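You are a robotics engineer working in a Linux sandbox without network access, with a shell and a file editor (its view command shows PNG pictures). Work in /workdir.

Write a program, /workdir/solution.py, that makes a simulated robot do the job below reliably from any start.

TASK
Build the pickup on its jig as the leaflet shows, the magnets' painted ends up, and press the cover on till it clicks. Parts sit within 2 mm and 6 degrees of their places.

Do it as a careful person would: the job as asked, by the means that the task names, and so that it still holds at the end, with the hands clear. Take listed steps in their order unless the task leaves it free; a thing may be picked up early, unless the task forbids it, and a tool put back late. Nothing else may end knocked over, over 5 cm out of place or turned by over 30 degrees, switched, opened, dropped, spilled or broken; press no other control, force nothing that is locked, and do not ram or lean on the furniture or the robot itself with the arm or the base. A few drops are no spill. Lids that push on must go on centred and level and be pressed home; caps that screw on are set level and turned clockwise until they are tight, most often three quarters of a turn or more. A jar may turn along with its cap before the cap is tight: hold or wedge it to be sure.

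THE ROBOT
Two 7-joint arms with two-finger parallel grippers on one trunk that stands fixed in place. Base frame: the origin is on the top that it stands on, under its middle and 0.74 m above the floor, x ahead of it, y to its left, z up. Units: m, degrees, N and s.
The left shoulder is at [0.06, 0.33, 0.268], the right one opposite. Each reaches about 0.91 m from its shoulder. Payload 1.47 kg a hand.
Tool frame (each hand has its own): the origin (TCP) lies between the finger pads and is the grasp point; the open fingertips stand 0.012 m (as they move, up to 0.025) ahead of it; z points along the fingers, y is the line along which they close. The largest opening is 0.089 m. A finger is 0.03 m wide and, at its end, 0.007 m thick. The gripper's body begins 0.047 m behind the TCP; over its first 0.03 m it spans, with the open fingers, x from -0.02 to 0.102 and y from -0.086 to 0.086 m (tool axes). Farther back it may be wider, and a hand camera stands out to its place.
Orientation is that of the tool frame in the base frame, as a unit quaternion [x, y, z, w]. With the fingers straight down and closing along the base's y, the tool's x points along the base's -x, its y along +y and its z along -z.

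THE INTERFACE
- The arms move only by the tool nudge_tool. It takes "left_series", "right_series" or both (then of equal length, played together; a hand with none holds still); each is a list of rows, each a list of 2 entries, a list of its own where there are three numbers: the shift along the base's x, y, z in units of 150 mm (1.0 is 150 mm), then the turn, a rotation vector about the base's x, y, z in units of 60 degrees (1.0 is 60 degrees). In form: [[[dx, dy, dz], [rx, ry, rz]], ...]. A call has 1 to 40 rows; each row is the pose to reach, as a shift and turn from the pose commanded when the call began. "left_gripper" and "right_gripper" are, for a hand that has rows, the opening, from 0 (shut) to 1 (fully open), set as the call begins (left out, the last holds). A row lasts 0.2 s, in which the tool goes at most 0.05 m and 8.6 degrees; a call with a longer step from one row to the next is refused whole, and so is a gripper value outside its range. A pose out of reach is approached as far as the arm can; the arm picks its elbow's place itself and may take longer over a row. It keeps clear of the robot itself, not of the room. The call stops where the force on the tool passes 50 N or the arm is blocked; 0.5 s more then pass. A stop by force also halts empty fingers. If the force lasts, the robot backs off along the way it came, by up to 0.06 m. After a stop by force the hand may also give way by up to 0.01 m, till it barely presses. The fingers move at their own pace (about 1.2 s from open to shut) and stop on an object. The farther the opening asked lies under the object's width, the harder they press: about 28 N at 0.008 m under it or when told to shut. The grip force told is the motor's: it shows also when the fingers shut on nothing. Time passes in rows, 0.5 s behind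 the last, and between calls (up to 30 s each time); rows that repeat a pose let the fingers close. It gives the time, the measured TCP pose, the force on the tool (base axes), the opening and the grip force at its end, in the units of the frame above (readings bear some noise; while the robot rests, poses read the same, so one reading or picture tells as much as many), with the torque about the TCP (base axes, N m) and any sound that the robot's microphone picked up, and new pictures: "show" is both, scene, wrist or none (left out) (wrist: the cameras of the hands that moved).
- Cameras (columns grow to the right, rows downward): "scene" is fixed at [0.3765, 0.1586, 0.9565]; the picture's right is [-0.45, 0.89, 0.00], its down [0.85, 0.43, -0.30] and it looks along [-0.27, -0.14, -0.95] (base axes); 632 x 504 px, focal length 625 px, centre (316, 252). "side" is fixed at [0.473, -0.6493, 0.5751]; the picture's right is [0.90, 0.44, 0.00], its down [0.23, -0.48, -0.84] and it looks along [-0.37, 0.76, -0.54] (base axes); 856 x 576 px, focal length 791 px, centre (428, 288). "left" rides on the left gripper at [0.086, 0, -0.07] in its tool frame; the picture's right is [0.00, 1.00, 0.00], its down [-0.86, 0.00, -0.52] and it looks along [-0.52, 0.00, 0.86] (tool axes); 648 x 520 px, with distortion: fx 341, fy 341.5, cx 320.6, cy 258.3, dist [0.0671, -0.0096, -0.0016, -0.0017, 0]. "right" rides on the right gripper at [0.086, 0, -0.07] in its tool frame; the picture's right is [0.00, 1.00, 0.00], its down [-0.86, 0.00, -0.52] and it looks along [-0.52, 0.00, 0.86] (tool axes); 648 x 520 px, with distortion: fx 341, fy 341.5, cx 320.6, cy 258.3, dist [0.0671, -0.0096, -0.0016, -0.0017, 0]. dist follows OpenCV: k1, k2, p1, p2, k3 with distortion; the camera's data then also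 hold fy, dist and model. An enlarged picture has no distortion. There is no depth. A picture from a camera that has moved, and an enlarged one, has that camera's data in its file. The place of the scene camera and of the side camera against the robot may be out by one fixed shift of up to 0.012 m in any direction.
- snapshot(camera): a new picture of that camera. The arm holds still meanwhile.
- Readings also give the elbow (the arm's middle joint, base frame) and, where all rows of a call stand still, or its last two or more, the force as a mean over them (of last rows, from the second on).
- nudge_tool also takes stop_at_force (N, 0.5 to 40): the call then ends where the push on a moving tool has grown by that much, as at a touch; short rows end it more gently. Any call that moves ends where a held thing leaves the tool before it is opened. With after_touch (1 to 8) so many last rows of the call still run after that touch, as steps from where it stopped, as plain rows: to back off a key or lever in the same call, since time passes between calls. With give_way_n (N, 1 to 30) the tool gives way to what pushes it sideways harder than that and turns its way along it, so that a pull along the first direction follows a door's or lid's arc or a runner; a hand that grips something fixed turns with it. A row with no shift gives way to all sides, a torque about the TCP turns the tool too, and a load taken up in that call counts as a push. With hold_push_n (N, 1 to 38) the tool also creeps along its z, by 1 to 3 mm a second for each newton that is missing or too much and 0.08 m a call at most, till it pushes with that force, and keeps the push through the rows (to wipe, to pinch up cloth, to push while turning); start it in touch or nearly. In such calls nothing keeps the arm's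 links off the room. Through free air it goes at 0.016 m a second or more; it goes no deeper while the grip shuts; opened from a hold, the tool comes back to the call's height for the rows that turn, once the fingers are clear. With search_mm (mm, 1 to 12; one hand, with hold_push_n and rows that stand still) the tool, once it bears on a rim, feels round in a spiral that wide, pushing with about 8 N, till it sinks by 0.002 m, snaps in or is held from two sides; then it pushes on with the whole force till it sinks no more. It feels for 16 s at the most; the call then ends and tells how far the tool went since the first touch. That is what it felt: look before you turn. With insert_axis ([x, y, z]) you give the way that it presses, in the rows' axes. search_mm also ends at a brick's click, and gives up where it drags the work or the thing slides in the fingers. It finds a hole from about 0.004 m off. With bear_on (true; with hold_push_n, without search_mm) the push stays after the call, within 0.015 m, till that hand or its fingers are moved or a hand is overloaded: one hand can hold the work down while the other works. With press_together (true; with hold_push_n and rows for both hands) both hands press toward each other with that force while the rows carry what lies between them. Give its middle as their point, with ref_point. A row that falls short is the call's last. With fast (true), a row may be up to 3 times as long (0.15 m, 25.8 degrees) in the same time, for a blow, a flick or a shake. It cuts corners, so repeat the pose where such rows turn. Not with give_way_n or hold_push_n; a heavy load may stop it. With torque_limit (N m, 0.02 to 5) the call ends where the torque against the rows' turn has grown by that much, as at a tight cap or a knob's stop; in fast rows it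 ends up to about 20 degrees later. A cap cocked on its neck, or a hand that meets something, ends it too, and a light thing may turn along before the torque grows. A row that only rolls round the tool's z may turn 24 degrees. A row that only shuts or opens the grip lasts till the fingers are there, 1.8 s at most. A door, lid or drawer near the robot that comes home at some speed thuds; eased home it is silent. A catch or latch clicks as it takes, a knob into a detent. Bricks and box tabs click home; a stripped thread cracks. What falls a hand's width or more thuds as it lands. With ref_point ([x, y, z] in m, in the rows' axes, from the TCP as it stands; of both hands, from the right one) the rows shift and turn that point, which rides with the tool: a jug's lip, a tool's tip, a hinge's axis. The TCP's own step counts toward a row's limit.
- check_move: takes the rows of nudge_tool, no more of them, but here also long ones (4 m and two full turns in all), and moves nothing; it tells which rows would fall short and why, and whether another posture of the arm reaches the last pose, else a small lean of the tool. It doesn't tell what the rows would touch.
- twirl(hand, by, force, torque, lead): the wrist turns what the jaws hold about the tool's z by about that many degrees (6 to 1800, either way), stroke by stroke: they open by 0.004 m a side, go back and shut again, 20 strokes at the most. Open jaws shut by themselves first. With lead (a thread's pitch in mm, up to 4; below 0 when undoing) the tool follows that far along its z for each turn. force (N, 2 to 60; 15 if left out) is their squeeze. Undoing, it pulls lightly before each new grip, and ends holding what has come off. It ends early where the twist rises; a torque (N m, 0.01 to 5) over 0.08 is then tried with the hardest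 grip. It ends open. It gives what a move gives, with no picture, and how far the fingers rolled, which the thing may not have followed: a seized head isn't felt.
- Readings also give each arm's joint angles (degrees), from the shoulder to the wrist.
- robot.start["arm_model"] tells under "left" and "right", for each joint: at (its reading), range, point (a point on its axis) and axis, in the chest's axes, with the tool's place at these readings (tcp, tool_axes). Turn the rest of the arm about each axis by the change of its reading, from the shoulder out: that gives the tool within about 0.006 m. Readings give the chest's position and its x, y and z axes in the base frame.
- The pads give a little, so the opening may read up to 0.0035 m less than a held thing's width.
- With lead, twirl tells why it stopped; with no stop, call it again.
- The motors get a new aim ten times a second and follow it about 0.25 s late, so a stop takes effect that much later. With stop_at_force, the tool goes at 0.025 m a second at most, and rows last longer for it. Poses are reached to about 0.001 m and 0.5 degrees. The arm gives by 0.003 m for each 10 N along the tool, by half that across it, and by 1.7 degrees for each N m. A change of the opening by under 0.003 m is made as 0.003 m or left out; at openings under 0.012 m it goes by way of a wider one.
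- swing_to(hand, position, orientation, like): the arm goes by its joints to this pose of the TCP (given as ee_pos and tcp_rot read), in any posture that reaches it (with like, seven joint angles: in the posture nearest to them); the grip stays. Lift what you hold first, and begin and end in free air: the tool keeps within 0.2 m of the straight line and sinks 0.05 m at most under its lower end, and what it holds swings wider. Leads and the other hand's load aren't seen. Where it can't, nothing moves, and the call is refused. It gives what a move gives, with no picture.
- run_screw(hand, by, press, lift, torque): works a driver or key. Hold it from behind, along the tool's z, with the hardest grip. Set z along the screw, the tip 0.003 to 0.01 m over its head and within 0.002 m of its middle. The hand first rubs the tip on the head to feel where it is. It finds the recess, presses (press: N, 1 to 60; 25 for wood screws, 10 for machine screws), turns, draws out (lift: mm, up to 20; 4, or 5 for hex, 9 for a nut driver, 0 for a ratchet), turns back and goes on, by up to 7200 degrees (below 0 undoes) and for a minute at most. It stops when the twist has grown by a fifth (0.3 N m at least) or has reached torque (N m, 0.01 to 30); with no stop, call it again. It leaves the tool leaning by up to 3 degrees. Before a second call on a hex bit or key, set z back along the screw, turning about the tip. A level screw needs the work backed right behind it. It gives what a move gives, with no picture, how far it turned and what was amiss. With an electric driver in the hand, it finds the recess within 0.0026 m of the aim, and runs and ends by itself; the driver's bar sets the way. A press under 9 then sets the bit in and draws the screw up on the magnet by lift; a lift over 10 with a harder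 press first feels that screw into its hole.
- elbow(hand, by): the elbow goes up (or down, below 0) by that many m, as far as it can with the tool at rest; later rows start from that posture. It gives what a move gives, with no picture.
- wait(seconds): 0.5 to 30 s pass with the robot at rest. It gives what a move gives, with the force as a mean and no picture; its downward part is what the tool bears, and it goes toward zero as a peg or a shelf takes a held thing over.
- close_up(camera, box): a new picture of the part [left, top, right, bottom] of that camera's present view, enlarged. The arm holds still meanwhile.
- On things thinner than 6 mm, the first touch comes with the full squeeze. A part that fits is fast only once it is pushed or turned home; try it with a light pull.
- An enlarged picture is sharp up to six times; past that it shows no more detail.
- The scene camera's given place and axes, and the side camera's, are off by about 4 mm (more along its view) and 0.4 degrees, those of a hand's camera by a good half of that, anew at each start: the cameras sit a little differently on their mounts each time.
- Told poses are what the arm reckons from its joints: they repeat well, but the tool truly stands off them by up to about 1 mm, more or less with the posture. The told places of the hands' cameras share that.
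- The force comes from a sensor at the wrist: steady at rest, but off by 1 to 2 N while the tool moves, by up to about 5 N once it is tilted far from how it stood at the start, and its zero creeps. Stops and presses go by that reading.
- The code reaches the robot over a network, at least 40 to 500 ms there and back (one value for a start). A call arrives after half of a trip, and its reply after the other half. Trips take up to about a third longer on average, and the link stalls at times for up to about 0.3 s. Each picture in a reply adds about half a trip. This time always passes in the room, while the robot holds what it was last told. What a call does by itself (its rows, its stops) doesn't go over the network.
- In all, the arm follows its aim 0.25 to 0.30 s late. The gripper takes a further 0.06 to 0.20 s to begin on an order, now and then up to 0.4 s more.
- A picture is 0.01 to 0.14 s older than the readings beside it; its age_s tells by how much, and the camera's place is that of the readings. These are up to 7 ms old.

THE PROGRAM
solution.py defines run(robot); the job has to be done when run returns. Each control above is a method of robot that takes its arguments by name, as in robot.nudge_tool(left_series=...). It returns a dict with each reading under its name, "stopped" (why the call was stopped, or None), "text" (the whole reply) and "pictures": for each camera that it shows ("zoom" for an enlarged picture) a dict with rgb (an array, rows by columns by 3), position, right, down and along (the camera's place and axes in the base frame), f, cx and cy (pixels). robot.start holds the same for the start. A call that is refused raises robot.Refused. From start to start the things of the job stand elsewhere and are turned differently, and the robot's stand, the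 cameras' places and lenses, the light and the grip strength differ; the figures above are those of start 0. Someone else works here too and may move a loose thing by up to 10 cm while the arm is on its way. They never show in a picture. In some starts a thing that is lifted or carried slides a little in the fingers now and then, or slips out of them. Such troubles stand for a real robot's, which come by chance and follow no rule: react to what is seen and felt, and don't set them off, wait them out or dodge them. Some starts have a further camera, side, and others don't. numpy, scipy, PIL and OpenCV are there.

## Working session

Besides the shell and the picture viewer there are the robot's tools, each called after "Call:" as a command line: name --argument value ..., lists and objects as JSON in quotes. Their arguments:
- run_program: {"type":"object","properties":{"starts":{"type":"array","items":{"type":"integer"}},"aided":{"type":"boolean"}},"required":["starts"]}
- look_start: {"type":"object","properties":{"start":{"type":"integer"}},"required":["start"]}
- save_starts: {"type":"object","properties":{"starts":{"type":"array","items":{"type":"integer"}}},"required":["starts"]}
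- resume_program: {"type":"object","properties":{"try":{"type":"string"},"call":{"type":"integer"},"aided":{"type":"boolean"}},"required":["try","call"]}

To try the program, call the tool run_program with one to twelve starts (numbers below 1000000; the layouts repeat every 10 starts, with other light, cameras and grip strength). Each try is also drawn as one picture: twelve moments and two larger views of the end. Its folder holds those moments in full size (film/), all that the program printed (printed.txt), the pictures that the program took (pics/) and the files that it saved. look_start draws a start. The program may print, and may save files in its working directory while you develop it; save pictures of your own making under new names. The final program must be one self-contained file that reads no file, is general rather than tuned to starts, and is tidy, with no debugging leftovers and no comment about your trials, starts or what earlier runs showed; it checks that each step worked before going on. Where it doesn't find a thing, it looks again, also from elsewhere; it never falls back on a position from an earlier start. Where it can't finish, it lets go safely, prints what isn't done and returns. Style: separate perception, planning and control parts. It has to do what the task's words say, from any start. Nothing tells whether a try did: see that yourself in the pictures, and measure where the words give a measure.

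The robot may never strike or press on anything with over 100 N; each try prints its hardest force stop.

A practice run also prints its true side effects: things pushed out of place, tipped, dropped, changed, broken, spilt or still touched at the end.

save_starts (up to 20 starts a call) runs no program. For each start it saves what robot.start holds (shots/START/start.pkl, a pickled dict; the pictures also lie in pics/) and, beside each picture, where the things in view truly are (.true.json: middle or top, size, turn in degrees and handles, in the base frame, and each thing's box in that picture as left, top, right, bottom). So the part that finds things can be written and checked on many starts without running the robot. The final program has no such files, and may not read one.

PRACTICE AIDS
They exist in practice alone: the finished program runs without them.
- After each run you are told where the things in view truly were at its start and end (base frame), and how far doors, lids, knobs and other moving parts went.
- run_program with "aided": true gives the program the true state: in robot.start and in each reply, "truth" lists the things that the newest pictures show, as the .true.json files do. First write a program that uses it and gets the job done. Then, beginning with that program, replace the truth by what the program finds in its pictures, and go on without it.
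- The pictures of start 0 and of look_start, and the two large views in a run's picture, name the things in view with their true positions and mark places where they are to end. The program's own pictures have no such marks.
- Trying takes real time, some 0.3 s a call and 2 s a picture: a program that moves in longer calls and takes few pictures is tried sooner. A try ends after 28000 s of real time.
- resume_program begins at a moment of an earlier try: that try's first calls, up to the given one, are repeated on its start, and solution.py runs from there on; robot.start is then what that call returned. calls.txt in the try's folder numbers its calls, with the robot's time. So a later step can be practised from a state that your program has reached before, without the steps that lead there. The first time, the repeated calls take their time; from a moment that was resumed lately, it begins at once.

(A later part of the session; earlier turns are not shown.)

```bash
cd /workdir; cat > tr.py <<'E'
import json,sys,glob
def things(i,rep=True):
    T={}
    for j in ([i%10,i%10+10] if rep else [i]):
      for c in ['scene','side','left','right']:
        try: d=json.load(open(f'shots/{j}/pics/000_{c}.true.json'))
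        except: continue
        for t in d['things']:
            T[(t['name'],tuple(t.get('centre',t.get('top',[]))))]=t
    return [T[k] for k in sorted(T)]
if __name__=='__main__':
  for i in map(int,sys.argv[1:]):
    print('==',i)
    for t in things(i): print('  ',*[v for k,v in t.items() if k not in('box',)])
E
python3 tr.py 1 2 3 4 5 6 7 8 9
```

```text
== 1
   blue patch lead [0.321, -0.716, 0.003] [[0.307, -0.667, 0.002], [0.301, -0.777, 0.006], [0.341, -0.777, 0.006], [0.336, -0.667, 0.002]] 0.006
   blue plug [0.301, -0.8, 0.006] [0.012, 0.012, 0.048] 125.0 90 [0.0, 0.012]
   blue plug [0.341, -0.8, 0.006] [0.012, 0.012, 0.048] 87.0 90 [0.0, 0.012]
   blue-tipped pole magnet [0.103, -0.237, 0.01] [0.006, 0.006, 0.019] -164.0 0 [0.0, 0.019]
   blue-tipped pole magnet [0.134, -0.431, 0.01] [0.006, 0.006, 0.019] -4.0 0 [0.0, 0.019]
   blue-tipped pole magnet [0.208, -0.401, 0.01] [0.006, 0.006, 0.019] 106.0 0 [0.0, 0.019]
   blue-tipped pole magnet [0.215, -0.369, 0.01] [0.006, 0.006, 0.019] -91.0 0 [0.0, 0.019]
   copper base plate [0.116, 0.02, 0.018] [0.088, 0.03, 0.002] -88.0 0 [0.017, 0.019]
   pickup cover [0.24, 0.025, 0.016] [0.088, 0.02, 0.014] -88.0 0 [0.009, 0.023]
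   pickup jig [0.167, -0.17, 0.019] [0.13, 0.08, 0.038] -90.0 0 [0.0, 0.038]
   pickup leaflet [0.477, -0.176, 0.133] [0.42, 0.193, 0.265] -76.0 0 [0.0, 0.265]
   pickup parts board [0.179, 0.022, 0.009] [0.12, 0.19, 0.017] -88.0 0 [0.0, 0.017]
   red patch lead [0.24, -0.717, 0.003] [[0.227, -0.671, 0.002], [0.219, -0.777, 0.006], [0.259, -0.777, 0.006], [0.257, -0.671, 0.002]] 0.006
   red plug [0.219, -0.8, 0.006] [0.012, 0.012, 0.048] 90.0 90 [0.0, 0.012]
   red plug [0.259, -0.8, 0.006] [0.012, 0.012, 0.048] 86.0 90 [0.0, 0.012]
   red-tipped pole magnet [0.144, -0.406, 0.011] [0.006, 0.006, 0.022] 37.0 0 [0.0, 0.022]
   red-tipped pole magnet [0.177, -0.344, 0.021] [0.006, 0.006, 0.022] 90.0 0 [0.01, 0.032]
   wound bobbin [0.18, 0.022, 0.017] [0.088, 0.03, 0.015] -88.0 0 [0.009, 0.024]
== 2
   blue patch lead [0.321, -0.516, 0.003] [[0.307, -0.467, 0.002], [0.301, -0.577, 0.006], [0.341, -0.577, 0.006], [0.336, -0.467, 0.002]] 0.006
   blue-tipped pole magnet [0.109, -0.151, 0.01] [0.006, 0.006, 0.019] 13.0 0 [0.0, 0.019]
   blue-tipped pole magnet [0.14, -0.169, 0.01] [0.006, 0.006, 0.019] 1.0 0 [0.0, 0.019]
   blue-tipped pole magnet [0.177, -0.168, 0.02] [0.006, 0.006, 0.019] 90.0 0 [0.01, 0.029]
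   blue-tipped pole magnet [0.212, -0.156, 0.01] [0.006, 0.006, 0.019] -39.0 0 [0.0, 0.019]
   copper base plate [0.124, 0.197, 0.018] [0.088, 0.03, 0.002] -90.0 0 [0.017, 0.019]
   magnet rack [0.177, -0.18, 0.009] [0.16, 0.05, 0.017] -90.0 0 [0.0, 0.017]
   pickup cover [0.299, 0.155, 0.013] [0.088, 0.02, 0.014] -163.0 9 [0.0, 0.027]
   pickup jig [0.167, 0.03, 0.019] [0.13, 0.08, 0.038] -90.0 0 [0.0, 0.038]
   pickup leaflet [0.501, -0.013, 0.133] [0.42, 0.193, 0.265] -95.0 0 [0.0, 0.265]
   pickup parts board [0.187, 0.197, 0.009] [0.12, 0.19, 0.017] -90.0 0 [0.0, 0.017]
   red patch lead [0.239, -0.517, 0.003] [[0.227, -0.471, 0.002], [0.219, -0.577, 0.006], [0.259, -0.577, 0.006], [0.257, -0.471, 0.002]] 0.006
   red-tipped pole magnet [0.136, -0.121, 0.011] [0.006, 0.006, 0.022] -144.0 0 [0.0, 0.022]
   red-tipped pole magnet [0.206, -0.209, 0.011] [0.006, 0.006, 0.022] -61.0 0 [0.0, 0.022]
   wound bobbin [0.213, 0.226, 0.017] [0.088, 0.03, 0.015] 74.0 0 [0.009, 0.024]
   yellow patch lead [0.403, -0.516, 0.003] [[0.388, -0.466, 0.002], [0.383, -0.577, 0.006], [0.423, -0.577, 0.006], [0.417, -0.467, 0.002]] 0.006
== 3
   blue patch lead [0.321, -0.616, 0.003] [[0.307, -0.568, 0.002], [0.301, -0.677, 0.006], [0.341, -0.677, 0.006], [0.336, -0.567, 0.002]] 0.006
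   blue plug [0.301, -0.7, 0.006] [0.012, 0.012, 0.048] 125.0 90 [0.0, 0.012]
   blue plug [0.341, -0.7, 0.006] [0.012, 0.012, 0.048] 87.0 90 [0.0, 0.012]
   blue-tipped pole magnet [0.118, -0.195, 0.01] [0.006, 0.006, 0.019] 172.0 0 [0.0, 0.019]
   blue-tipped pole magnet [0.177, -0.316, 0.02] [0.006, 0.006, 0.019] 90.0 0 [0.01, 0.029]
   blue-tipped pole magnet [0.177, -0.268, 0.02] [0.006, 0.006, 0.019] 90.0 0 [0.01, 0.029]
   blue-tipped pole magnet [0.227, -0.328, 0.01] [0.006, 0.006, 0.019] 171.0 0 [0.0, 0.019]
   copper base plate [0.114, 0.12, 0.018] [0.088, 0.03, 0.002] -90.0 0 [0.017, 0.019]
   pickup cover [0.286, 0.097, 0.011] [0.088, 0.02, 0.014] 84.0 30 [0.0, 0.022]
   pickup jig [0.167, -0.07, 0.019] [0.13, 0.08, 0.038] -90.0 0 [0.0, 0.038]
   pickup leaflet [0.502, -0.035, 0.133] [0.42, 0.193, 0.265] -84.0 0 [0.0, 0.265]
   pickup parts board [0.177, 0.12, 0.009] [0.12, 0.19, 0.017] -90.0 0 [0.0, 0.017]
   red patch lead [0.239, -0.617, 0.003] [[0.227, -0.571, 0.002], [0.219, -0.677, 0.006], [0.259, -0.677, 0.006], [0.257, -0.571, 0.002]] 0.006
   red plug [0.219, -0.7, 0.006] [0.012, 0.012, 0.048] 90.0 90 [0.0, 0.012]
   red plug [0.259, -0.7, 0.006] [0.012, 0.012, 0.048] 86.0 90 [0.0, 0.012]
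   red-tipped pole magnet [0.177, -0.34, 0.021] [0.006, 0.006, 0.022] 90.0 0 [0.01, 0.032]
   red-tipped pole magnet [0.209, -0.232, 0.011] [0.006, 0.006, 0.022] -23.0 0 [0.0, 0.022]
   wound bobbin [0.171, 0.171, 0.017] [0.088, 0.03, 0.015] 96.0 0 [0.009, 0.024]
   yellow patch lead [0.403, -0.616, 0.003] [[0.387, -0.566, 0.002], [0.383, -0.677, 0.006], [0.423, -0.677, 0.006], [0.417, -0.568, 0.002]] 0.006
   yellow plug [0.383, -0.7, 0.006] [0.012, 0.012, 0.048] 96.0 90 [0.0, 0.012]
   yellow plug [0.423, -0.7, 0.006] [0.012, 0.012, 0.048] 65.0 90 [0.0, 0.012]
== 4
   blue patch lead [0.321, -0.516, 0.003] [[0.307, -0.467, 0.002], [0.301, -0.577, 0.006], [0.341, -0.577, 0.006], [0.336, -0.467, 0.002]] 0.006
   blue-tipped pole magnet [0.082, 0.063, 0.01] [0.006, 0.006, 0.019] 96.0 0 [0.0, 0.019]
   blue-tipped pole magnet [0.177, -0.192, 0.02] [0.006, 0.006, 0.019] 90.0 0 [0.01, 0.029]
   blue-tipped pole magnet [0.212, -0.185, 0.01] [0.006, 0.006, 0.019] 80.0 0 [0.0, 0.019]
   blue-tipped pole magnet [0.22, -0.225, 0.01] [0.006, 0.006, 0.019] -120.0 0 [0.0, 0.019]
   copper base plate [0.108, 0.179, 0.018] [0.088, 0.03, 0.002] -92.0 0 [0.017, 0.019]
   magnet rack [0.177, -0.18, 0.009] [0.16, 0.05, 0.017] -90.0 0 [0.0, 0.017]
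   pickup cover [0.284, 0.126, 0.007] [0.088, 0.02, 0.014] -119.0 0 [0.0, 0.014]
   pickup jig [0.167, 0.03, 0.019] [0.13, 0.08, 0.038] -90.0 0 [0.0, 0.038]
   pickup leaflet [0.483, 0.055, 0.133] [0.42, 0.193, 0.265] -94.0 0 [0.0, 0.265]
   pickup parts board [0.171, 0.177, 0.009] [0.12, 0.19, 0.017] -92.0 0 [0.0, 0.017]
   red-tipped pole magnet [0.142, -0.16, 0.011] [0.006, 0.006, 0.022] -116.0 0 [0.0, 0.022]
   red-tipped pole magnet [0.223, -0.13, 0.011] [0.006, 0.006, 0.022] 86.0 0 [0.0, 0.022]
   wound bobbin [0.172, 0.177, 0.017] [0.088, 0.03, 0.015] -92.0 0 [0.009, 0.024]
   yellow patch lead [0.403, -0.516, 0.003] [[0.388, -0.466, 0.002], [0.383, -0.577, 0.006], [0.423, -0.577, 0.006], [0.417, -0.467, 0.002]] 0.006
== 5
   blue patch lead [0.321, -0.666, 0.003] [[0.307, -0.618, 0.002], [0.301, -0.727, 0.006], [0.341, -0.727, 0.006], [0.336, -0.617, 0.002]] 0.006
   blue plug [0.301, -0.75, 0.006] [0.012, 0.012, 0.048] 125.0 90 [0.0, 0.012]
   blue plug [0.341, -0.75, 0.006] [0.012, 0.012, 0.048] 87.0 90 [0.0, 0.012]
   blue-tipped pole magnet [0.139, -0.381, 0.01] [0.006, 0.006, 0.019] 173.0 0 [0.0, 0.019]
   blue-tipped pole magnet [0.153, -0.347, 0.01] [0.006, 0.006, 0.019] 29.0 0 [0.0, 0.019]
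   blue-tipped pole magnet [0.184, -0.318, 0.02] [0.006, 0.006, 0.019] 89.0 0 [0.01, 0.029]
   blue-tipped pole magnet [0.185, -0.318, 0.02] [0.006, 0.006, 0.019] 89.0 0 [0.01, 0.029]
   blue-tipped pole magnet [0.28, -0.29, 0.01] [0.006, 0.006, 0.019] -118.0 0 [0.0, 0.019]
   copper base plate [0.116, 0.054, 0.018] [0.088, 0.03, 0.002] -93.0 0 [0.017, 0.019]
   pickup cover [0.241, 0.047, 0.016] [0.088, 0.02, 0.014] -93.0 0 [0.009, 0.023]
   pickup jig [0.167, -0.12, 0.019] [0.13, 0.08, 0.038] -90.0 0 [0.0, 0.038]
   pickup leaflet [0.462, -0.066, 0.133] [0.42, 0.193, 0.265] -83.0 0 [0.0, 0.265]
   pickup leaflet [0.462, -0.065, 0.133] [0.42, 0.193, 0.265] -83.0 0 [0.0, 0.265]
   pickup parts board [0.179, 0.05, 0.009] [0.12, 0.19, 0.017] -93.0 0 [0.0, 0.017]
   red patch lead [0.239, -0.667, 0.003] [[0.227, -0.621, 0.002], [0.219, -0.727, 0.006], [0.259, -0.727, 0.006], [0.257, -0.621, 0.002]] 0.006
   red patch lead [0.24, -0.667, 0.003] [[0.227, -0.621, 0.002], [0.219, -0.727, 0.006], [0.259, -0.727, 0.006], [0.257, -0.621, 0.002]] 0.006
   red plug [0.219, -0.75, 0.006] [0.012, 0.012, 0.048] 90.0 90 [0.0, 0.012]
   red plug [0.259, -0.75, 0.006] [0.012, 0.012, 0.048] 86.0 90 [0.0, 0.012]
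   red-tipped pole magnet [0.214, -0.308, 0.011] [0.006, 0.006, 0.022] 69.0 0 [0.0, 0.022]
   red-tipped pole magnet [0.215, -0.366, 0.011] [0.006, 0.006, 0.022] -122.0 0 [0.0, 0.022]
   red-tipped pole magnet [0.216, -0.366, 0.011] [0.006, 0.006, 0.022] -122.0 0 [0.0, 0.022]
   wound bobbin [0.18, 0.05, 0.017] [0.088, 0.03, 0.015] -93.0 0 [0.009, 0.024]
== 6
   blue patch lead [0.321, -0.516, 0.003] [[0.307, -0.467, 0.002], [0.301, -0.577, 0.006], [0.341, -0.577, 0.006], [0.336, -0.467, 0.002]] 0.006
   blue-tipped pole magnet [0.136, -0.214, 0.01] [0.006, 0.006, 0.019] 140.0 0 [0.0, 0.019]
   blue-tipped pole magnet [0.177, -0.216, 0.02] [0.006, 0.006, 0.019] 90.0 0 [0.01, 0.029]
   blue-tipped pole magnet [0.219, -0.194, 0.01] [0.006, 0.006, 0.019] 11.0 0 [0.0, 0.019]
   blue-tipped pole magnet [0.236, -0.279, 0.01] [0.006, 0.006, 0.019] -100.0 0 [0.0, 0.019]
   copper base plate [0.115, 0.2, 0.018] [0.088, 0.03, 0.002] -100.0 0 [0.017, 0.019]
   magnet rack [0.177, -0.18, 0.009] [0.16, 0.05, 0.017] -90.0 0 [0.0, 0.017]
   pickup cover [0.28, 0.139, 0.014] [0.088, 0.02, 0.014] 164.0 9 [0.0, 0.028]
   pickup jig [0.167, 0.03, 0.019] [0.13, 0.08, 0.038] -90.0 0 [0.0, 0.038]
   pickup leaflet [0.504, 0.052, 0.133] [0.42, 0.193, 0.265] -77.0 0 [0.0, 0.265]
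   pickup parts board [0.177, 0.189, 0.009] [0.12, 0.19, 0.017] -100.0 0 [0.0, 0.017]
   red patch lead [0.239, -0.517, 0.003] [[0.227, -0.471, 0.002], [0.219, -0.577, 0.006], [0.259, -0.577, 0.006], [0.257, -0.471, 0.002]] 0.006
   red-tipped pole magnet [0.141, -0.169, 0.003] [0.006, 0.006, 0.022] -90.0 90 [-0.001, 0.007]
   red-tipped pole magnet [0.227, -0.163, 0.011] [0.006, 0.006, 0.022] 157.0 0 [0.0, 0.022]
   wound bobbin [0.178, 0.189, 0.017] [0.088, 0.03, 0.015] -100.0 0 [0.009, 0.024]
   yellow patch lead [0.403, -0.516, 0.003] [[0.388, -0.466, 0.002], [0.383, -0.577, 0.006], [0.423, -0.577, 0.006], [0.417, -0.467, 0.002]] 0.006
   yellow plug [0.383, -0.6, 0.006] [0.012, 0.012, 0.048] 96.0 90 [0.0, 0.012]
   yellow plug [0.423, -0.6, 0.006] [0.012, 0.012, 0.048] 65.0 90 [0.0, 0.012]
== 7
   blue patch lead [0.321, -0.566, 0.003] [[0.307, -0.517, 0.002], [0.301, -0.627, 0.006], [0.341, -0.627, 0.006], [0.336, -0.517, 0.002]] 0.006
   blue-tipped pole magnet [0.173, -0.285, 0.02] [0.006, 0.006, 0.019] 69.0 0 [0.01, 0.029]
   blue-tipped pole magnet [0.205, -0.286, 0.01] [0.006, 0.006, 0.019] -102.0 0 [0.0, 0.019]
   blue-tipped pole magnet [0.218, -0.263, 0.003] [0.006, 0.006, 0.019] -175.0 90 [-0.001, 0.008]
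   blue-tipped pole magnet [0.288, -0.131, 0.01] [0.006, 0.006, 0.019] 28.0 0 [0.0, 0.019]
   copper base plate [0.107, 0.146, 0.018] [0.088, 0.03, 0.002] -79.0 0 [0.017, 0.019]
   magnet rack [0.186, -0.252, 0.009] [0.16, 0.05, 0.017] -111.0 0 [0.0, 0.017]
   pickup cover [0.282, 0.179, 0.013] [0.088, 0.02, 0.014] -120.0 10 [-0.001, 0.026]
   pickup jig [0.167, -0.02, 0.019] [0.13, 0.08, 0.038] -90.0 0 [0.0, 0.038]
   pickup leaflet [0.499, -0.031, 0.133] [0.42, 0.193, 0.265] -76.0 0 [0.0, 0.265]
   pickup parts board [0.169, 0.158, 0.009] [0.12, 0.19, 0.017] -79.0 0 [0.0, 0.017]
   red-tipped pole magnet [0.199, -0.218, 0.021] [0.006, 0.006, 0.022] 69.0 0 [0.01, 0.032]
   red-tipped pole magnet [0.207, -0.194, 0.021] [0.006, 0.006, 0.022] 82.0 17 [0.009, 0.033]
   wound bobbin [0.172, 0.192, 0.017] [0.088, 0.03, 0.015] 72.0 0 [0.009, 0.024]
   yellow patch lead [0.403, -0.566, 0.003] [[0.388, -0.516, 0.002], [0.383, -0.627, 0.006], [0.423, -0.627, 0.006], [0.417, -0.517, 0.002]] 0.006
== 8
   blue patch lead [0.321, -0.716, 0.003] [[0.307, -0.667, 0.002], [0.301, -0.777, 0.006], [0.341, -0.777, 0.006], [0.336, -0.667, 0.002]] 0.006
   blue plug [0.301, -0.8, 0.006] [0.012, 0.012, 0.048] 125.0 90 [0.0, 0.012]
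   blue-tipped pole magnet [0.137, -0.409, 0.01] [0.006, 0.006, 0.019] -15.0 0 [0.0, 0.019]
   blue-tipped pole magnet [0.177, -0.344, 0.02] [0.006, 0.006, 0.019] -145.0 0 [0.01, 0.029]
   blue-tipped pole magnet [0.225, -0.327, 0.01] [0.006, 0.006, 0.019] -35.0 0 [0.0, 0.019]
   blue-tipped pole magnet [0.25, -0.333, 0.01] [0.006, 0.006, 0.019] -125.0 0 [0.0, 0.019]
   copper base plate [0.106, 0.025, 0.018] [0.088, 0.03, 0.002] -94.0 0 [0.017, 0.019]
   pickup cover [0.303, -0.074, 0.007] [0.088, 0.02, 0.014] -62.0 0 [0.0, 0.014]
   pickup jig [0.167, -0.17, 0.019] [0.13, 0.08, 0.038] -90.0 0 [0.0, 0.038]
   pickup leaflet [0.496, -0.121, 0.133] [0.42, 0.193, 0.265] -79.0 0 [0.0, 0.265]
   pickup parts board [0.169, 0.021, 0.009] [0.12, 0.19, 0.017] -94.0 0 [0.0, 0.017]
   red patch lead [0.239, -0.717, 0.003] [[0.227, -0.671, 0.002], [0.219, -0.777, 0.006], [0.259, -0.777, 0.006], [0.257, -0.671, 0.002]] 0.006
   red patch lead [0.24, -0.717, 0.003] [[0.227, -0.671, 0.002], [0.219, -0.777, 0.006], [0.259, -0.777, 0.006], [0.257, -0.671, 0.002]] 0.006
   red plug [0.219, -0.8, 0.006] [0.012, 0.012, 0.048] 90.0 90 [0.0, 0.012]
   red plug [0.259, -0.8, 0.006] [0.012, 0.012, 0.048] 86.0 90 [0.0, 0.012]
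   red-tipped pole magnet [0.209, -0.412, 0.011] [0.006, 0.006, 0.022] 27.0 0 [0.0, 0.022]
   red-tipped pole magnet [0.222, -0.379, 0.011] [0.006, 0.006, 0.022] 29.0 0 [0.0, 0.022]
   wound bobbin [0.17, 0.021, 0.017] [0.088, 0.03, 0.015] -94.0 0 [0.009, 0.024]
== 9
   blue patch lead [0.321, -0.616, 0.003] [[0.307, -0.568, 0.002], [0.301, -0.677, 0.006], [0.341, -0.677, 0.006], [0.336, -0.567, 0.002]] 0.006
   blue plug [0.301, -0.7, 0.006] [0.012, 0.012, 0.048] 125.0 90 [0.0, 0.012]
   blue plug [0.341, -0.7, 0.006] [0.012, 0.012, 0.048] 87.0 90 [0.0, 0.012]
   blue-tipped pole magnet [0.099, -0.22, 0.01] [0.006, 0.006, 0.019] 129.0 0 [0.0, 0.019]
   blue-tipped pole magnet [0.141, -0.247, 0.01] [0.006, 0.006, 0.019] 18.0 0 [0.0, 0.019]
   blue-tipped pole magnet [0.145, -0.268, 0.01] [0.006, 0.006, 0.019] 119.0 0 [0.0, 0.019]
   blue-tipped pole magnet [0.208, -0.333, 0.01] [0.006, 0.006, 0.019] -140.0 0 [0.0, 0.019]
   copper base plate [0.117, 0.088, 0.018] [0.088, 0.03, 0.002] -88.0 0 [0.017, 0.019]
   pickup cover [0.31, 0.057, 0.012] [0.088, 0.02, 0.014] 31.0 7 [0.0, 0.024]
   pickup leaflet [0.505, -0.114, 0.133] [0.42, 0.193, 0.265] -80.0 0 [0.0, 0.265]
   red patch lead [0.239, -0.617, 0.003] [[0.227, -0.571, 0.002], [0.219, -0.677, 0.006], [0.259, -0.677, 0.006], [0.257, -0.571, 0.002]] 0.006
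   red plug [0.259, -0.7, 0.006] [0.012, 0.012, 0.048] 86.0 90 [0.0, 0.012]
   red-tipped pole magnet [0.135, -0.225, 0.011] [0.006, 0.006, 0.022] 116.0 0 [0.0, 0.022]
   red-tipped pole magnet [0.225, -0.312, 0.011] [0.006, 0.006, 0.022] -142.0 0 [0.0, 0.022]
   wound bobbin [0.181, 0.09, 0.017] [0.088, 0.03, 0.015] -88.0 0 [0.009, 0.024]
   yellow patch lead [0.403, -0.616, 0.003] [[0.387, -0.566, 0.002], [0.383, -0.677, 0.006], [0.423, -0.677, 0.006], [0.417, -0.568, 0.002]] 0.006
   yellow plug [0.383, -0.7, 0.006] [0.012, 0.012, 0.048] 96.0 90 [0.0, 0.012]
   yellow plug [0.423, -0.7, 0.006] [0.012, 0.012, 0.048] 65.0 90 [0.0, 0.012]
```

```bash
cd /workdir; cat > solution.py <<'E'
import numpy as np
def run(robot):
    print(type(robot), [a for a in dir(robot) if not a.startswith('_')])
    S=robot.start
    # leaflet cells in the scene picture
    for box in [(350,40,630,330),(370,60,470,170),(420,90,520,200),(470,120,570,230),(500,150,620,270),(350,130,450,230),(380,160,480,260),(420,190,520,290),(450,210,560,320),(190,180,350,300),(260,255,365,350),(350,325,470,420)]:
        r=robot.close_up(camera='scene',box=list(box))
        p=r['pictures']['zoom']
        print(box,p['rgb'].shape,{k:v for k,v in p.items() if k!='rgb'})
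    print(r['text'])
    print(r.keys())
E
```

```text
(no output)
```

Call:
run_program --starts '[2]'

```text
start 2: the program ran to its end; ended at 3 s after 12 calls; force stops 0; side effects: none; picture: runs/002_start2/film.png
truly, at the start (base frame, m): copper base plate middle [0.124, 0.197, 0.018], turned -90.0 degrees; wound bobbin middle [0.213, 0.226, 0.017], turned 74.0 degrees; blue-tipped pole magnet middle [0.109, -0.151, 0.01], turned 13.0 degrees; blue-tipped pole magnet middle [0.212, -0.156, 0.01], turned -39.0 degrees; red-tipped pole magnet middle [0.136, -0.121, 0.011], turned -144.0 degrees; red-tipped pole magnet middle [0.206, -0.209, 0.011], turned -61.0 degrees; blue-tipped pole magnet middle [0.177, -0.168, 0.02], turned 90.0 degrees; blue-tipped pole magnet middle [0.14, -0.169, 0.01], turned 1.0 degrees; pickup cover middle [0.299, 0.155, 0.013], turned -163.0 degrees; pickup leaflet middle [0.501, -0.013, 0.133], turned -95.0 degrees; magnet rack middle [0.177, -0.18, 0.009], turned -90.0 degrees; pickup parts board middle [0.187, 0.197, 0.009], turned -90.0 degrees; yellow patch lead middle [0.403, -0.516, 0.003]; blue patch lead middle [0.321, -0.516, 0.003]; pickup jig middle [0.167, 0.03, 0.019], turned -90.0 degrees; red patch lead middle [0.239, -0.517, 0.003]
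truly, at the end (base frame, m): copper base plate middle [0.124, 0.197, 0.018], turned -90.0 degrees; wound bobbin middle [0.213, 0.226, 0.017], turned 74.0 degrees; blue-tipped pole magnet middle [0.109, -0.151, 0.01], turned 13.0 degrees; blue-tipped pole magnet middle [0.212, -0.156, 0.01], turned -39.0 degrees; red-tipped pole magnet middle [0.136, -0.121, 0.011], turned -144.0 degrees; red-tipped pole magnet middle [0.206, -0.209, 0.011], turned -61.0 degrees; blue-tipped pole magnet middle [0.177, -0.168, 0.02], turned 90.0 degrees; blue-tipped pole magnet middle [0.14, -0.169, 0.01], turned 1.0 degrees; pickup cover middle [0.299, 0.155, 0.013], turned -163.0 degrees; pickup leaflet middle [0.501, -0.013, 0.133], turned -95.0 degrees; magnet rack middle [0.177, -0.18, 0.009], turned -90.0 degrees; pickup parts board middle [0.187, 0.197, 0.009], turned -90.0 degrees; yellow patch lead middle [0.403, -0.516, 0.003]; blue patch lead middle [0.321, -0.516, 0.003]; pickup jig middle [0.167, 0.03, 0.019], turned -90.0 degrees; red patch lead middle [0.239, -0.517, 0.003]
.7494, -0.6621,  0.    ]), 'down': array([-0.5197, -0.5883, -0.6195]), 'along': array([ 0.4102,  0.4643, -0.785 ]), 'f': 2506.3, 'cx': -618.7, 'cy': 604.8, 'age_s': 0.089}
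(500, 150, 620, 270) (504, 632, 3) {'position': array([-0.1767, -0.3656,  0.8173]), 'right': array([ 0.7494, -0.6621,  0.    ]), 'down': array([-0.5197, -0.5883, -0.6195]), 'along': array([ 0.4102,  0.4643, -0.785 ]), 'f': 2297.4, 'cx': -695.2, 'cy': 428.4, 'age_s': 0.092}
(350, 130, 450, 230) (504, 632, 3) {'position': array([-0.1767, -0.3656,  0.8173]), 'right': array([ 0.7494, -0.6621,  0.    ]), 'down': array([-0.5197, -0.5883, -0.6195]), 'along': array([ 0.4102,  0.4643, -0.785 ]), 'f': 2756.9, 'cx': -107.4, 'cy': 614.9, 'age_s': 0.095}
(380, 160, 480, 260) (504, 632, 3) {'position': array([-0.1767, -0.3656,  0.8173]), 'right': array([ 0.7494, -0.6621,  0.    ]), 'down': array([-0.5197, -0.5883, -0.6195]), 'along': array([ 0.4102,  0.4643, -0.785 ]), 'f': 2756.9, 'cx': -258.6, 'cy': 463.7, 'age_s': 0.081}
(420, 190, 520, 290) (504, 632, 3) {'position': array([-0.1767, -0.3656,  0.8173]), 'right': array([ 0.7494, -0.6621,  0.    ]), 'down': array([-0.5197, -0.5883, -0.6195]), 'along': array([ 0.4102,  0.4643, -0.785 ]), 'f': 2756.9, 'cx': -460.2, 'cy': 312.5, 'age_s': 0.084}
(450, 210, 560, 320) (504, 632, 3) {'position': array([-0.1767, -0.3656,  0.8173]), 'right': array([ 0.7494, -0.6621,  0.    ]), 'down': array([-0.5197, -0.5883, -0.6195]), 'along': array([ 0.4102,  0.4643, -0.785 ]), 'f': 2506.3, 'cx': -550.0, 'cy': 192.4, 'age_s': 0.077}
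(190, 180, 350, 300) (504, 632, 3) {'position': array([-0.1767, -0.3656,  0.8173]), 'right': array([ 0.7494, -0.6621,  0.    ]), 'down': array([-0.5197, -0.5883, -0.6195]), 'along': array([ 0.4102,  0.4643, -0.785 ]), 'f': 2160.7, 'cx': 497.7, 'cy': 299.4, 'age_s': 0.07}
(260, 255, 365, 350) (504, 632, 3) {'position': array([-0.1767, -0.3656,  0.8173]), 'right': array([ 0.7494, -0.6621,  0.    ]), 'down': array([-0.5197, -0.5883, -0.6195]), 'along': array([ 0.4102,  0.4643, -0.785 ]), 'f': 2902.0, 'cx': 334.6, 'cy': -15.9, 'age_s': 0.073}
(350, 325, 470, 420) (504, 632, 3) {'position': array([-0.1767, -0.3656,  0.8173]), 'right': array([ 0.7494, -0.6621,  0.    ]), 'down': array([-0.5197, -0.5883, -0.6195]), 'along': array([ 0.4102,  0.4643, -0.785 ]), 'f': 2880.9, 'cx': -179.1, 'cy': -382.6, 'age_s': 0.049}
5.27 times; it has an f, cx and cy of its own
dict_keys(['stopped', 'text', '5.27 times; it has an f, cx and cy of its own', 'pictures'])
```

```bash
cd /workdir; ls -R runs/002_start2 | head -50; cat runs/002_start2/printed.txt | head -5; cat runs/002_start2/calls.txt; cat > mont.py <<'E'
import sys
from PIL import Image
def mont(files,out,cols=3,scale=1.0):
    ims=[Image.open(f).convert('RGB') for f in files]
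    ims=[i.resize((int(i.width*scale),int(i.height*scale)),Image.LANCZOS) for i in ims]
    w=max(i.width for i in ims);h=max(i.height for i in ims)
    rows=(len(ims)+cols-1)//cols
    W=Image.new('RGB',(w*cols,h*rows))
    for k,im in enumerate(ims): W.paste(im,((k%cols)*w,(k//cols)*h))
    W.save(out)
if __name__=='__main__':
    mont(sys.argv[4:],sys.argv[1],int(sys.argv[2]),float(sys.argv[3]))
E
f=(runs/002_start2/pics/*zoom*.png); python3 mont.py pics/a.png 3 1 ${f[@]:0:6};python3 mont.py pics/b.png 3 1 ${f[@]:6:6}
```

```text
runs/002_start2:
calls.txt
film
film.png
pics
printed.txt
solution.py

runs/002_start2/film:
00_0s.png
01_0s.png
02_0s.png
03_0s.png
04_0s.png
05_0s.png
06_3s.png
07_3s.png
08_3s.png
09_3s.png
10_3s.png
11_3s.png

runs/002_start2/pics:
000_left.json
000_left.png
000_right.json
000_right.png
000_scene.json
000_scene.png
000_side.json
000_side.png
001_zoom.json
001_zoom.png
002_zoom.json
002_zoom.png
003_zoom.json
003_zoom.png
004_zoom.json
004_zoom.png
005_zoom.json
005_zoom.png
006_zoom.json
006_zoom.png
007_zoom.json
007_zoom.png
008_zoom.json
008_zoom.png
009_zoom.json
009_zoom.png
010_zoom.json
<class '__main__.Robot'> ['Refused', 'start']
(350, 40, 630, 330) (504, 632, 3) {'position': array([-0.1767, -0.3656,  0.8173]), 'right': array([ 0.7494, -0.6621,  0.    ]), 'down': array([-0.5197, -0.5883, -0.6195]), 'along': array([ 0.4102,  0.4643, -0.785 ]), 'f': 950.7, 'cx': 82.8, 'cy': 368.4, 'age_s': 0.05}
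(370, 60, 470, 170) (504, 632, 3) {'position': array([-0.1767, -0.3656,  0.8173]), 'right': array([ 0.7494, -0.6621,  0.    ]), 'down': array([-0.5197, -0.5883, -0.6195]), 'along': array([ 0.4102,  0.4643, -0.785 ]), 'f': 2506.3, 'cx': -160.5, 'cy': 879.7, 'age_s': 0.053}
(420, 90, 520, 200) (504, 632, 3) {'position': array([-0.1767, -0.3656,  0.8173]), 'right': array([ 0.7494, -0.6621,  0.    ]), 'down': array([-0.5197, -0.5883, -0.6195]), 'along': array([ 0.4102,  0.4643, -0.785 ]), 'f': 2506.3, 'cx': -389.6, 'cy': 742.3, 'age_s': 0.066}
(470, 120, 570, 230) (504, 632, 3) {'position': array([-0.1767, -0.3656,  0.8173]), 'right': array([ 0.7494, -0.6621,  0.    ]), 'down': array([-0.5197, -0.5883, -0.6195]), 'along': array([ 0.4102,  0.4643, -0.785 ]), 'f': 2506.3, 'cx': -618.7, 'cy': 604.8, 'age_s': 0.089}
1 0.2 s close_up
2 0.5 s close_up
3 0.7 s close_up
4 1.0 s close_up
5 1.3 s close_up
6 1.6 s close_up
7 1.9 s close_up
8 2.2 s close_up
9 2.4 s close_up
10 2.7 s close_up
11 3.0 s close_up
12 3.3 s close_up
```

View /workdir/pics/a.png

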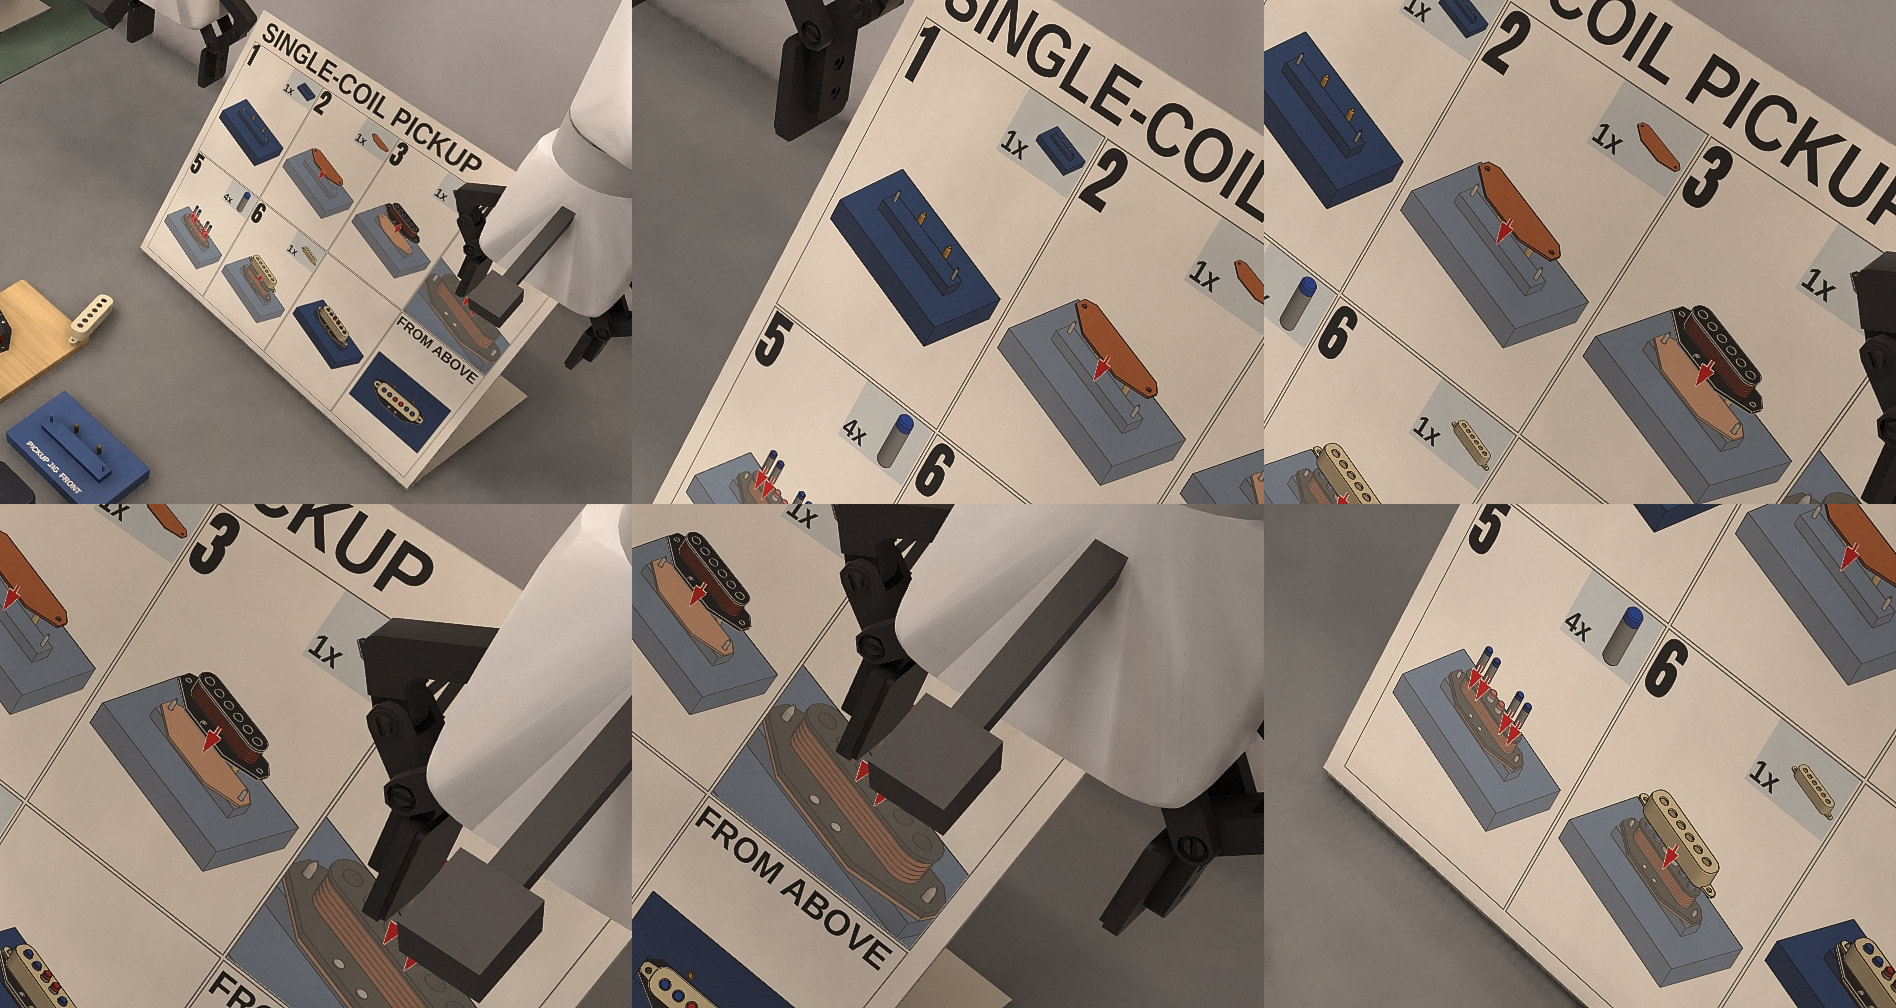

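View /workdir/pics/b.png

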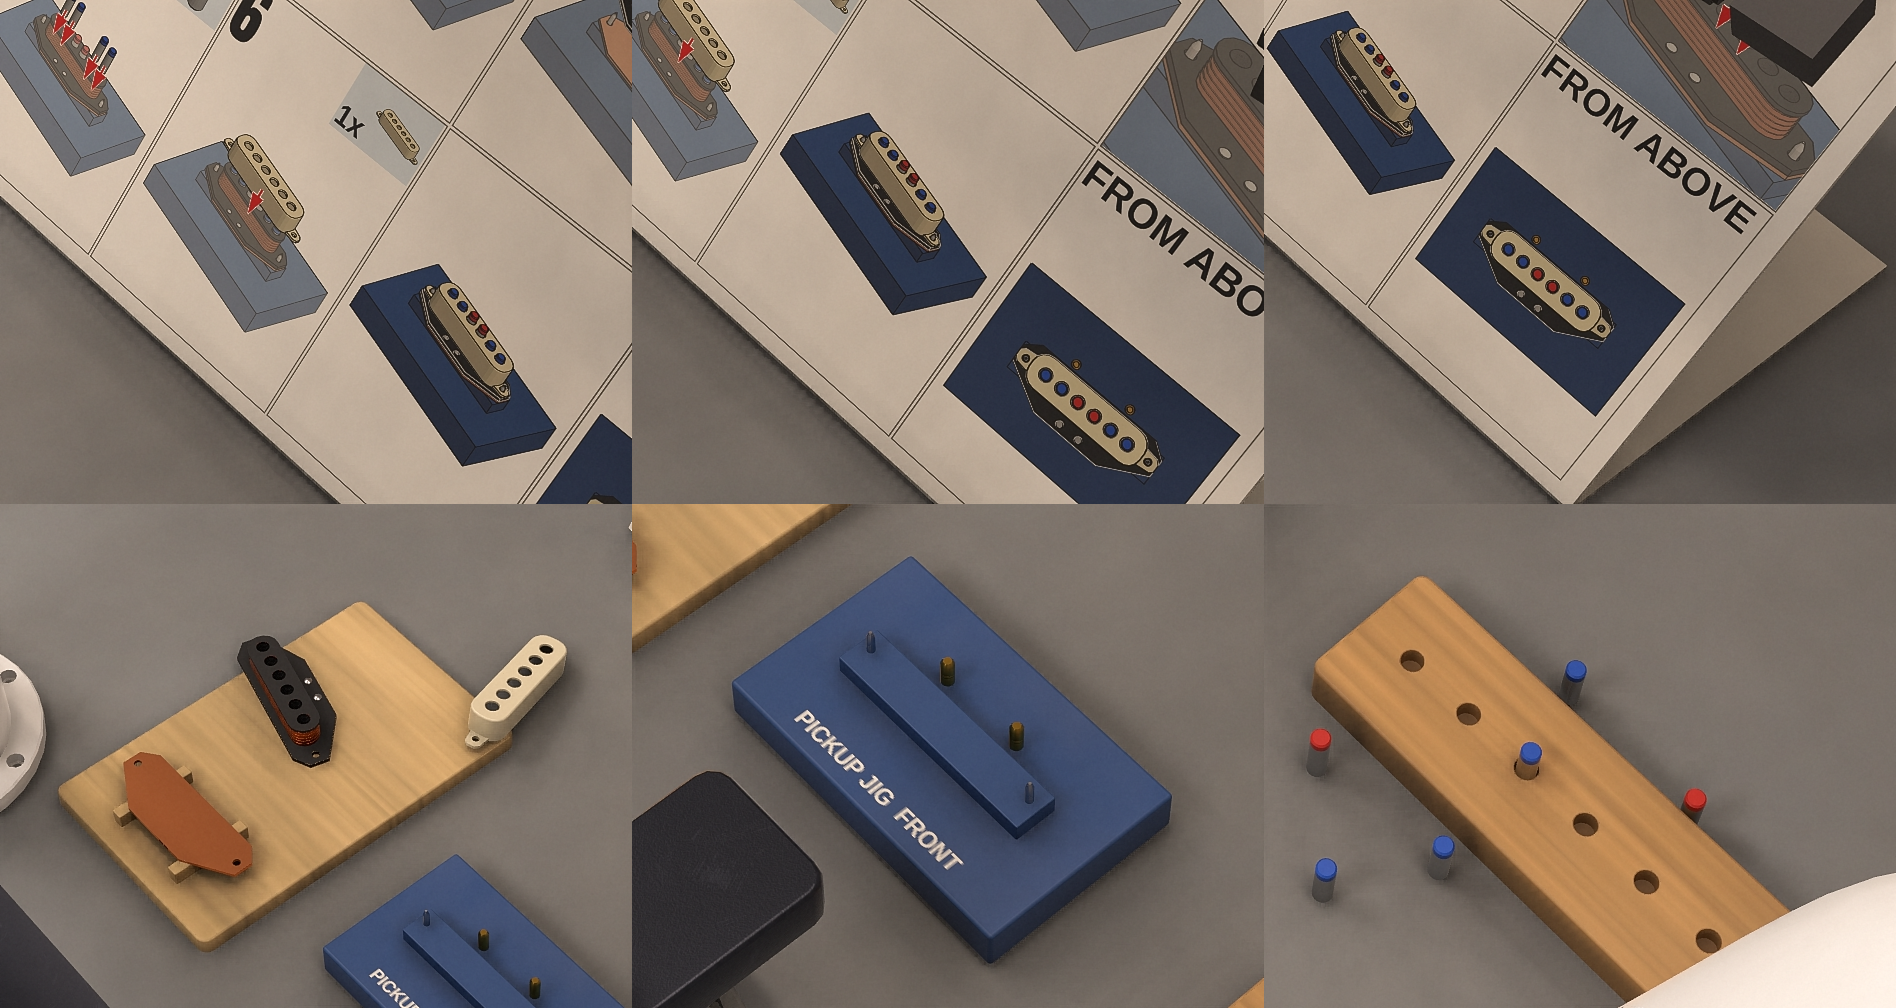

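```bash
cd /workdir; cat > devlib.py <<'E'
import numpy as np, pickle
from scipy.spatial.transform import Rotation as Rot, Slerp
def down(yaw,tilt=0):
    """tool x (camera side) points along yaw (deg)"""
    a=np.radians(yaw); x=np.array([np.cos(a),np.sin(a),0]); z=np.array([0,0,-1.]); y=np.cross(z,x)
    R=np.column_stack([x,y,z])
    return R@Rot.from_euler('y',tilt,degrees=True).as_matrix()
class Dev:
    def __init__(s,robot):
        s.r=robot; s.last=robot.start; s.cmd={}; s.log=[]
        for h in('left','right'): s.cmd[h]=s.pose(h)
    def pose(s,h):
        return np.array(s.last[h+'_ee_pos']),Rot.from_quat(s.last[h+'_tcp_rot']).as_matrix()
    def rows(s,h,p,R,step=0.04,astep=7.5):
        p0,R0=s.cmd[h]; rv=Rot.from_matrix(R@R0.T).as_rotvec(degrees=True); d=np.array(p)-p0
        n=int(max(1,np.ceil(np.linalg.norm(d)/step),np.ceil(np.linalg.norm(rv)/astep)))
        return [[list(d*k/n/0.15),list(rv*k/n/60)] for k in range(1,n+1)]
    def note(s,r):
        s.last={**s.last,**r}; return r
    def move(s,h,p,R,grip=None,step=0.04,hold=0,**kw):
        rows=s.rows(h,p,R,step); rows+= [rows[-1]]*hold
        a={h+'_series':rows}
        if grip is not None: a[h+'_gripper']=grip
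        r=s.note(s.r.nudge_tool(**a,**kw))
        s.cmd[h]=(np.array(p),R) if not r['stopped'] else s.pose(h)
        q,Q=s.pose(h)
        print('move',h,np.round(p,4),'err',np.round((q-p)*1000,1),np.round(Rot.from_matrix(Q@R.T).as_rotvec(degrees=True),2),'stop',r['stopped'],'F',r[h+'_force'],'w',r[h+'_grip_width'],r[h+'_gripper_force'],'q',r[h+'_joint angles'],'t',r['t'])
        return r
    def swing(s,h,p,R,like=None):
        kw={} if like is None else dict(like=list(map(float,like)))
        r=s.note(s.r.swing_to(hand=h,position=list(map(float,p)),orientation=list(Rot.from_matrix(R).as_quat()),**kw))
        s.cmd[h]=s.pose(h)
        print('swing',h,np.round(p,4),'err',np.round((s.pose(h)[0]-p)*1000,1),r['stopped'],r[h+'_joint angles'],r['t'])
        return r
    def snap(s,c,tag=''):
        r=s.r.snapshot(camera=c); p=r['pictures'][c]; s.keep(p,c,tag); return p
    def zoom(s,c,box,tag=''):
        r=s.r.close_up(camera=c,box=[int(b) for b in box]); p=r['pictures']['zoom']; s.keep(p,c,tag); return p
    def keep(s,p,c,tag):
        s.log.append(dict(p,cam=c,tag=tag,pose={h:s.pose(h) for h in('left','right')},width={h:s.last[h+'_grip_width'] for h in('left','right')}))
    def save(s): pickle.dump(s.log,open('log.pkl','wb'))
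def project(p,X):
    d=np.atleast_2d(X)-p['position']; x=d@p['right']/(d@p['along']); y=d@p['down']/(d@p['along'])
    if 'dist' in p:
        k1,k2,p1,p2,k3=p['dist']; r2=x*x+y*y; g=1+k1*r2+k2*r2*r2+k3*r2**3
        x,y=x*g+2*p1*x*y+p2*(r2+2*x*x),y*g+p1*(r2+2*y*y)+2*p2*x*y
    return np.stack([p['cx']+p['f']*x,p['cy']+p.get('fy',p['f'])*y],-1)
def box_at(p,X,half):
    u=project(p,X)[0]; H,W=p['rgb'].shape[:2]; hh=half*H/W
    u=np.clip(u,[half,hh],[W-half,H-hh])
    return [u[0]-half,u[1]-hh,u[0]+half,u[1]+hh]
E
cat > exp1.py <<'E'
def run(robot):
    d=Dev(robot)
    print(robot.start.keys()); print(robot.start.get('truth'))
    h='right'
    r=robot.check_move(right_series=d.rows(h,[0.2,-0.05,0.2],down(-90))); print(r)
    r=robot.check_move(right_series=d.rows(h,[0.1,-0.33,0.05],down(0))); print(r)
    r=robot.check_move(right_series=d.rows(h,[0.03,0.0,0.05],down(-90))); print(r)
    J=np.array([0.167,0.03,0.03])
    r=d.move(h,[0.25,-0.1,0.2],down(-90)); print(r['text']); print(r.keys())
    for yaw in (-90,-45,0,45,90):
        R=down(yaw)
        d.move(h,J+[0,0,0.09],R)
        p=d.snap(h,f'jig{yaw}')
        d.zoom(h,box_at(p,J,120),f'jig{yaw}')
        for c in ('scene','side'):
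            if yaw==0: d.snap(c)
    d.save()
E
cat devlib.py exp1.py > solution.py
```

```text
(no output)
```

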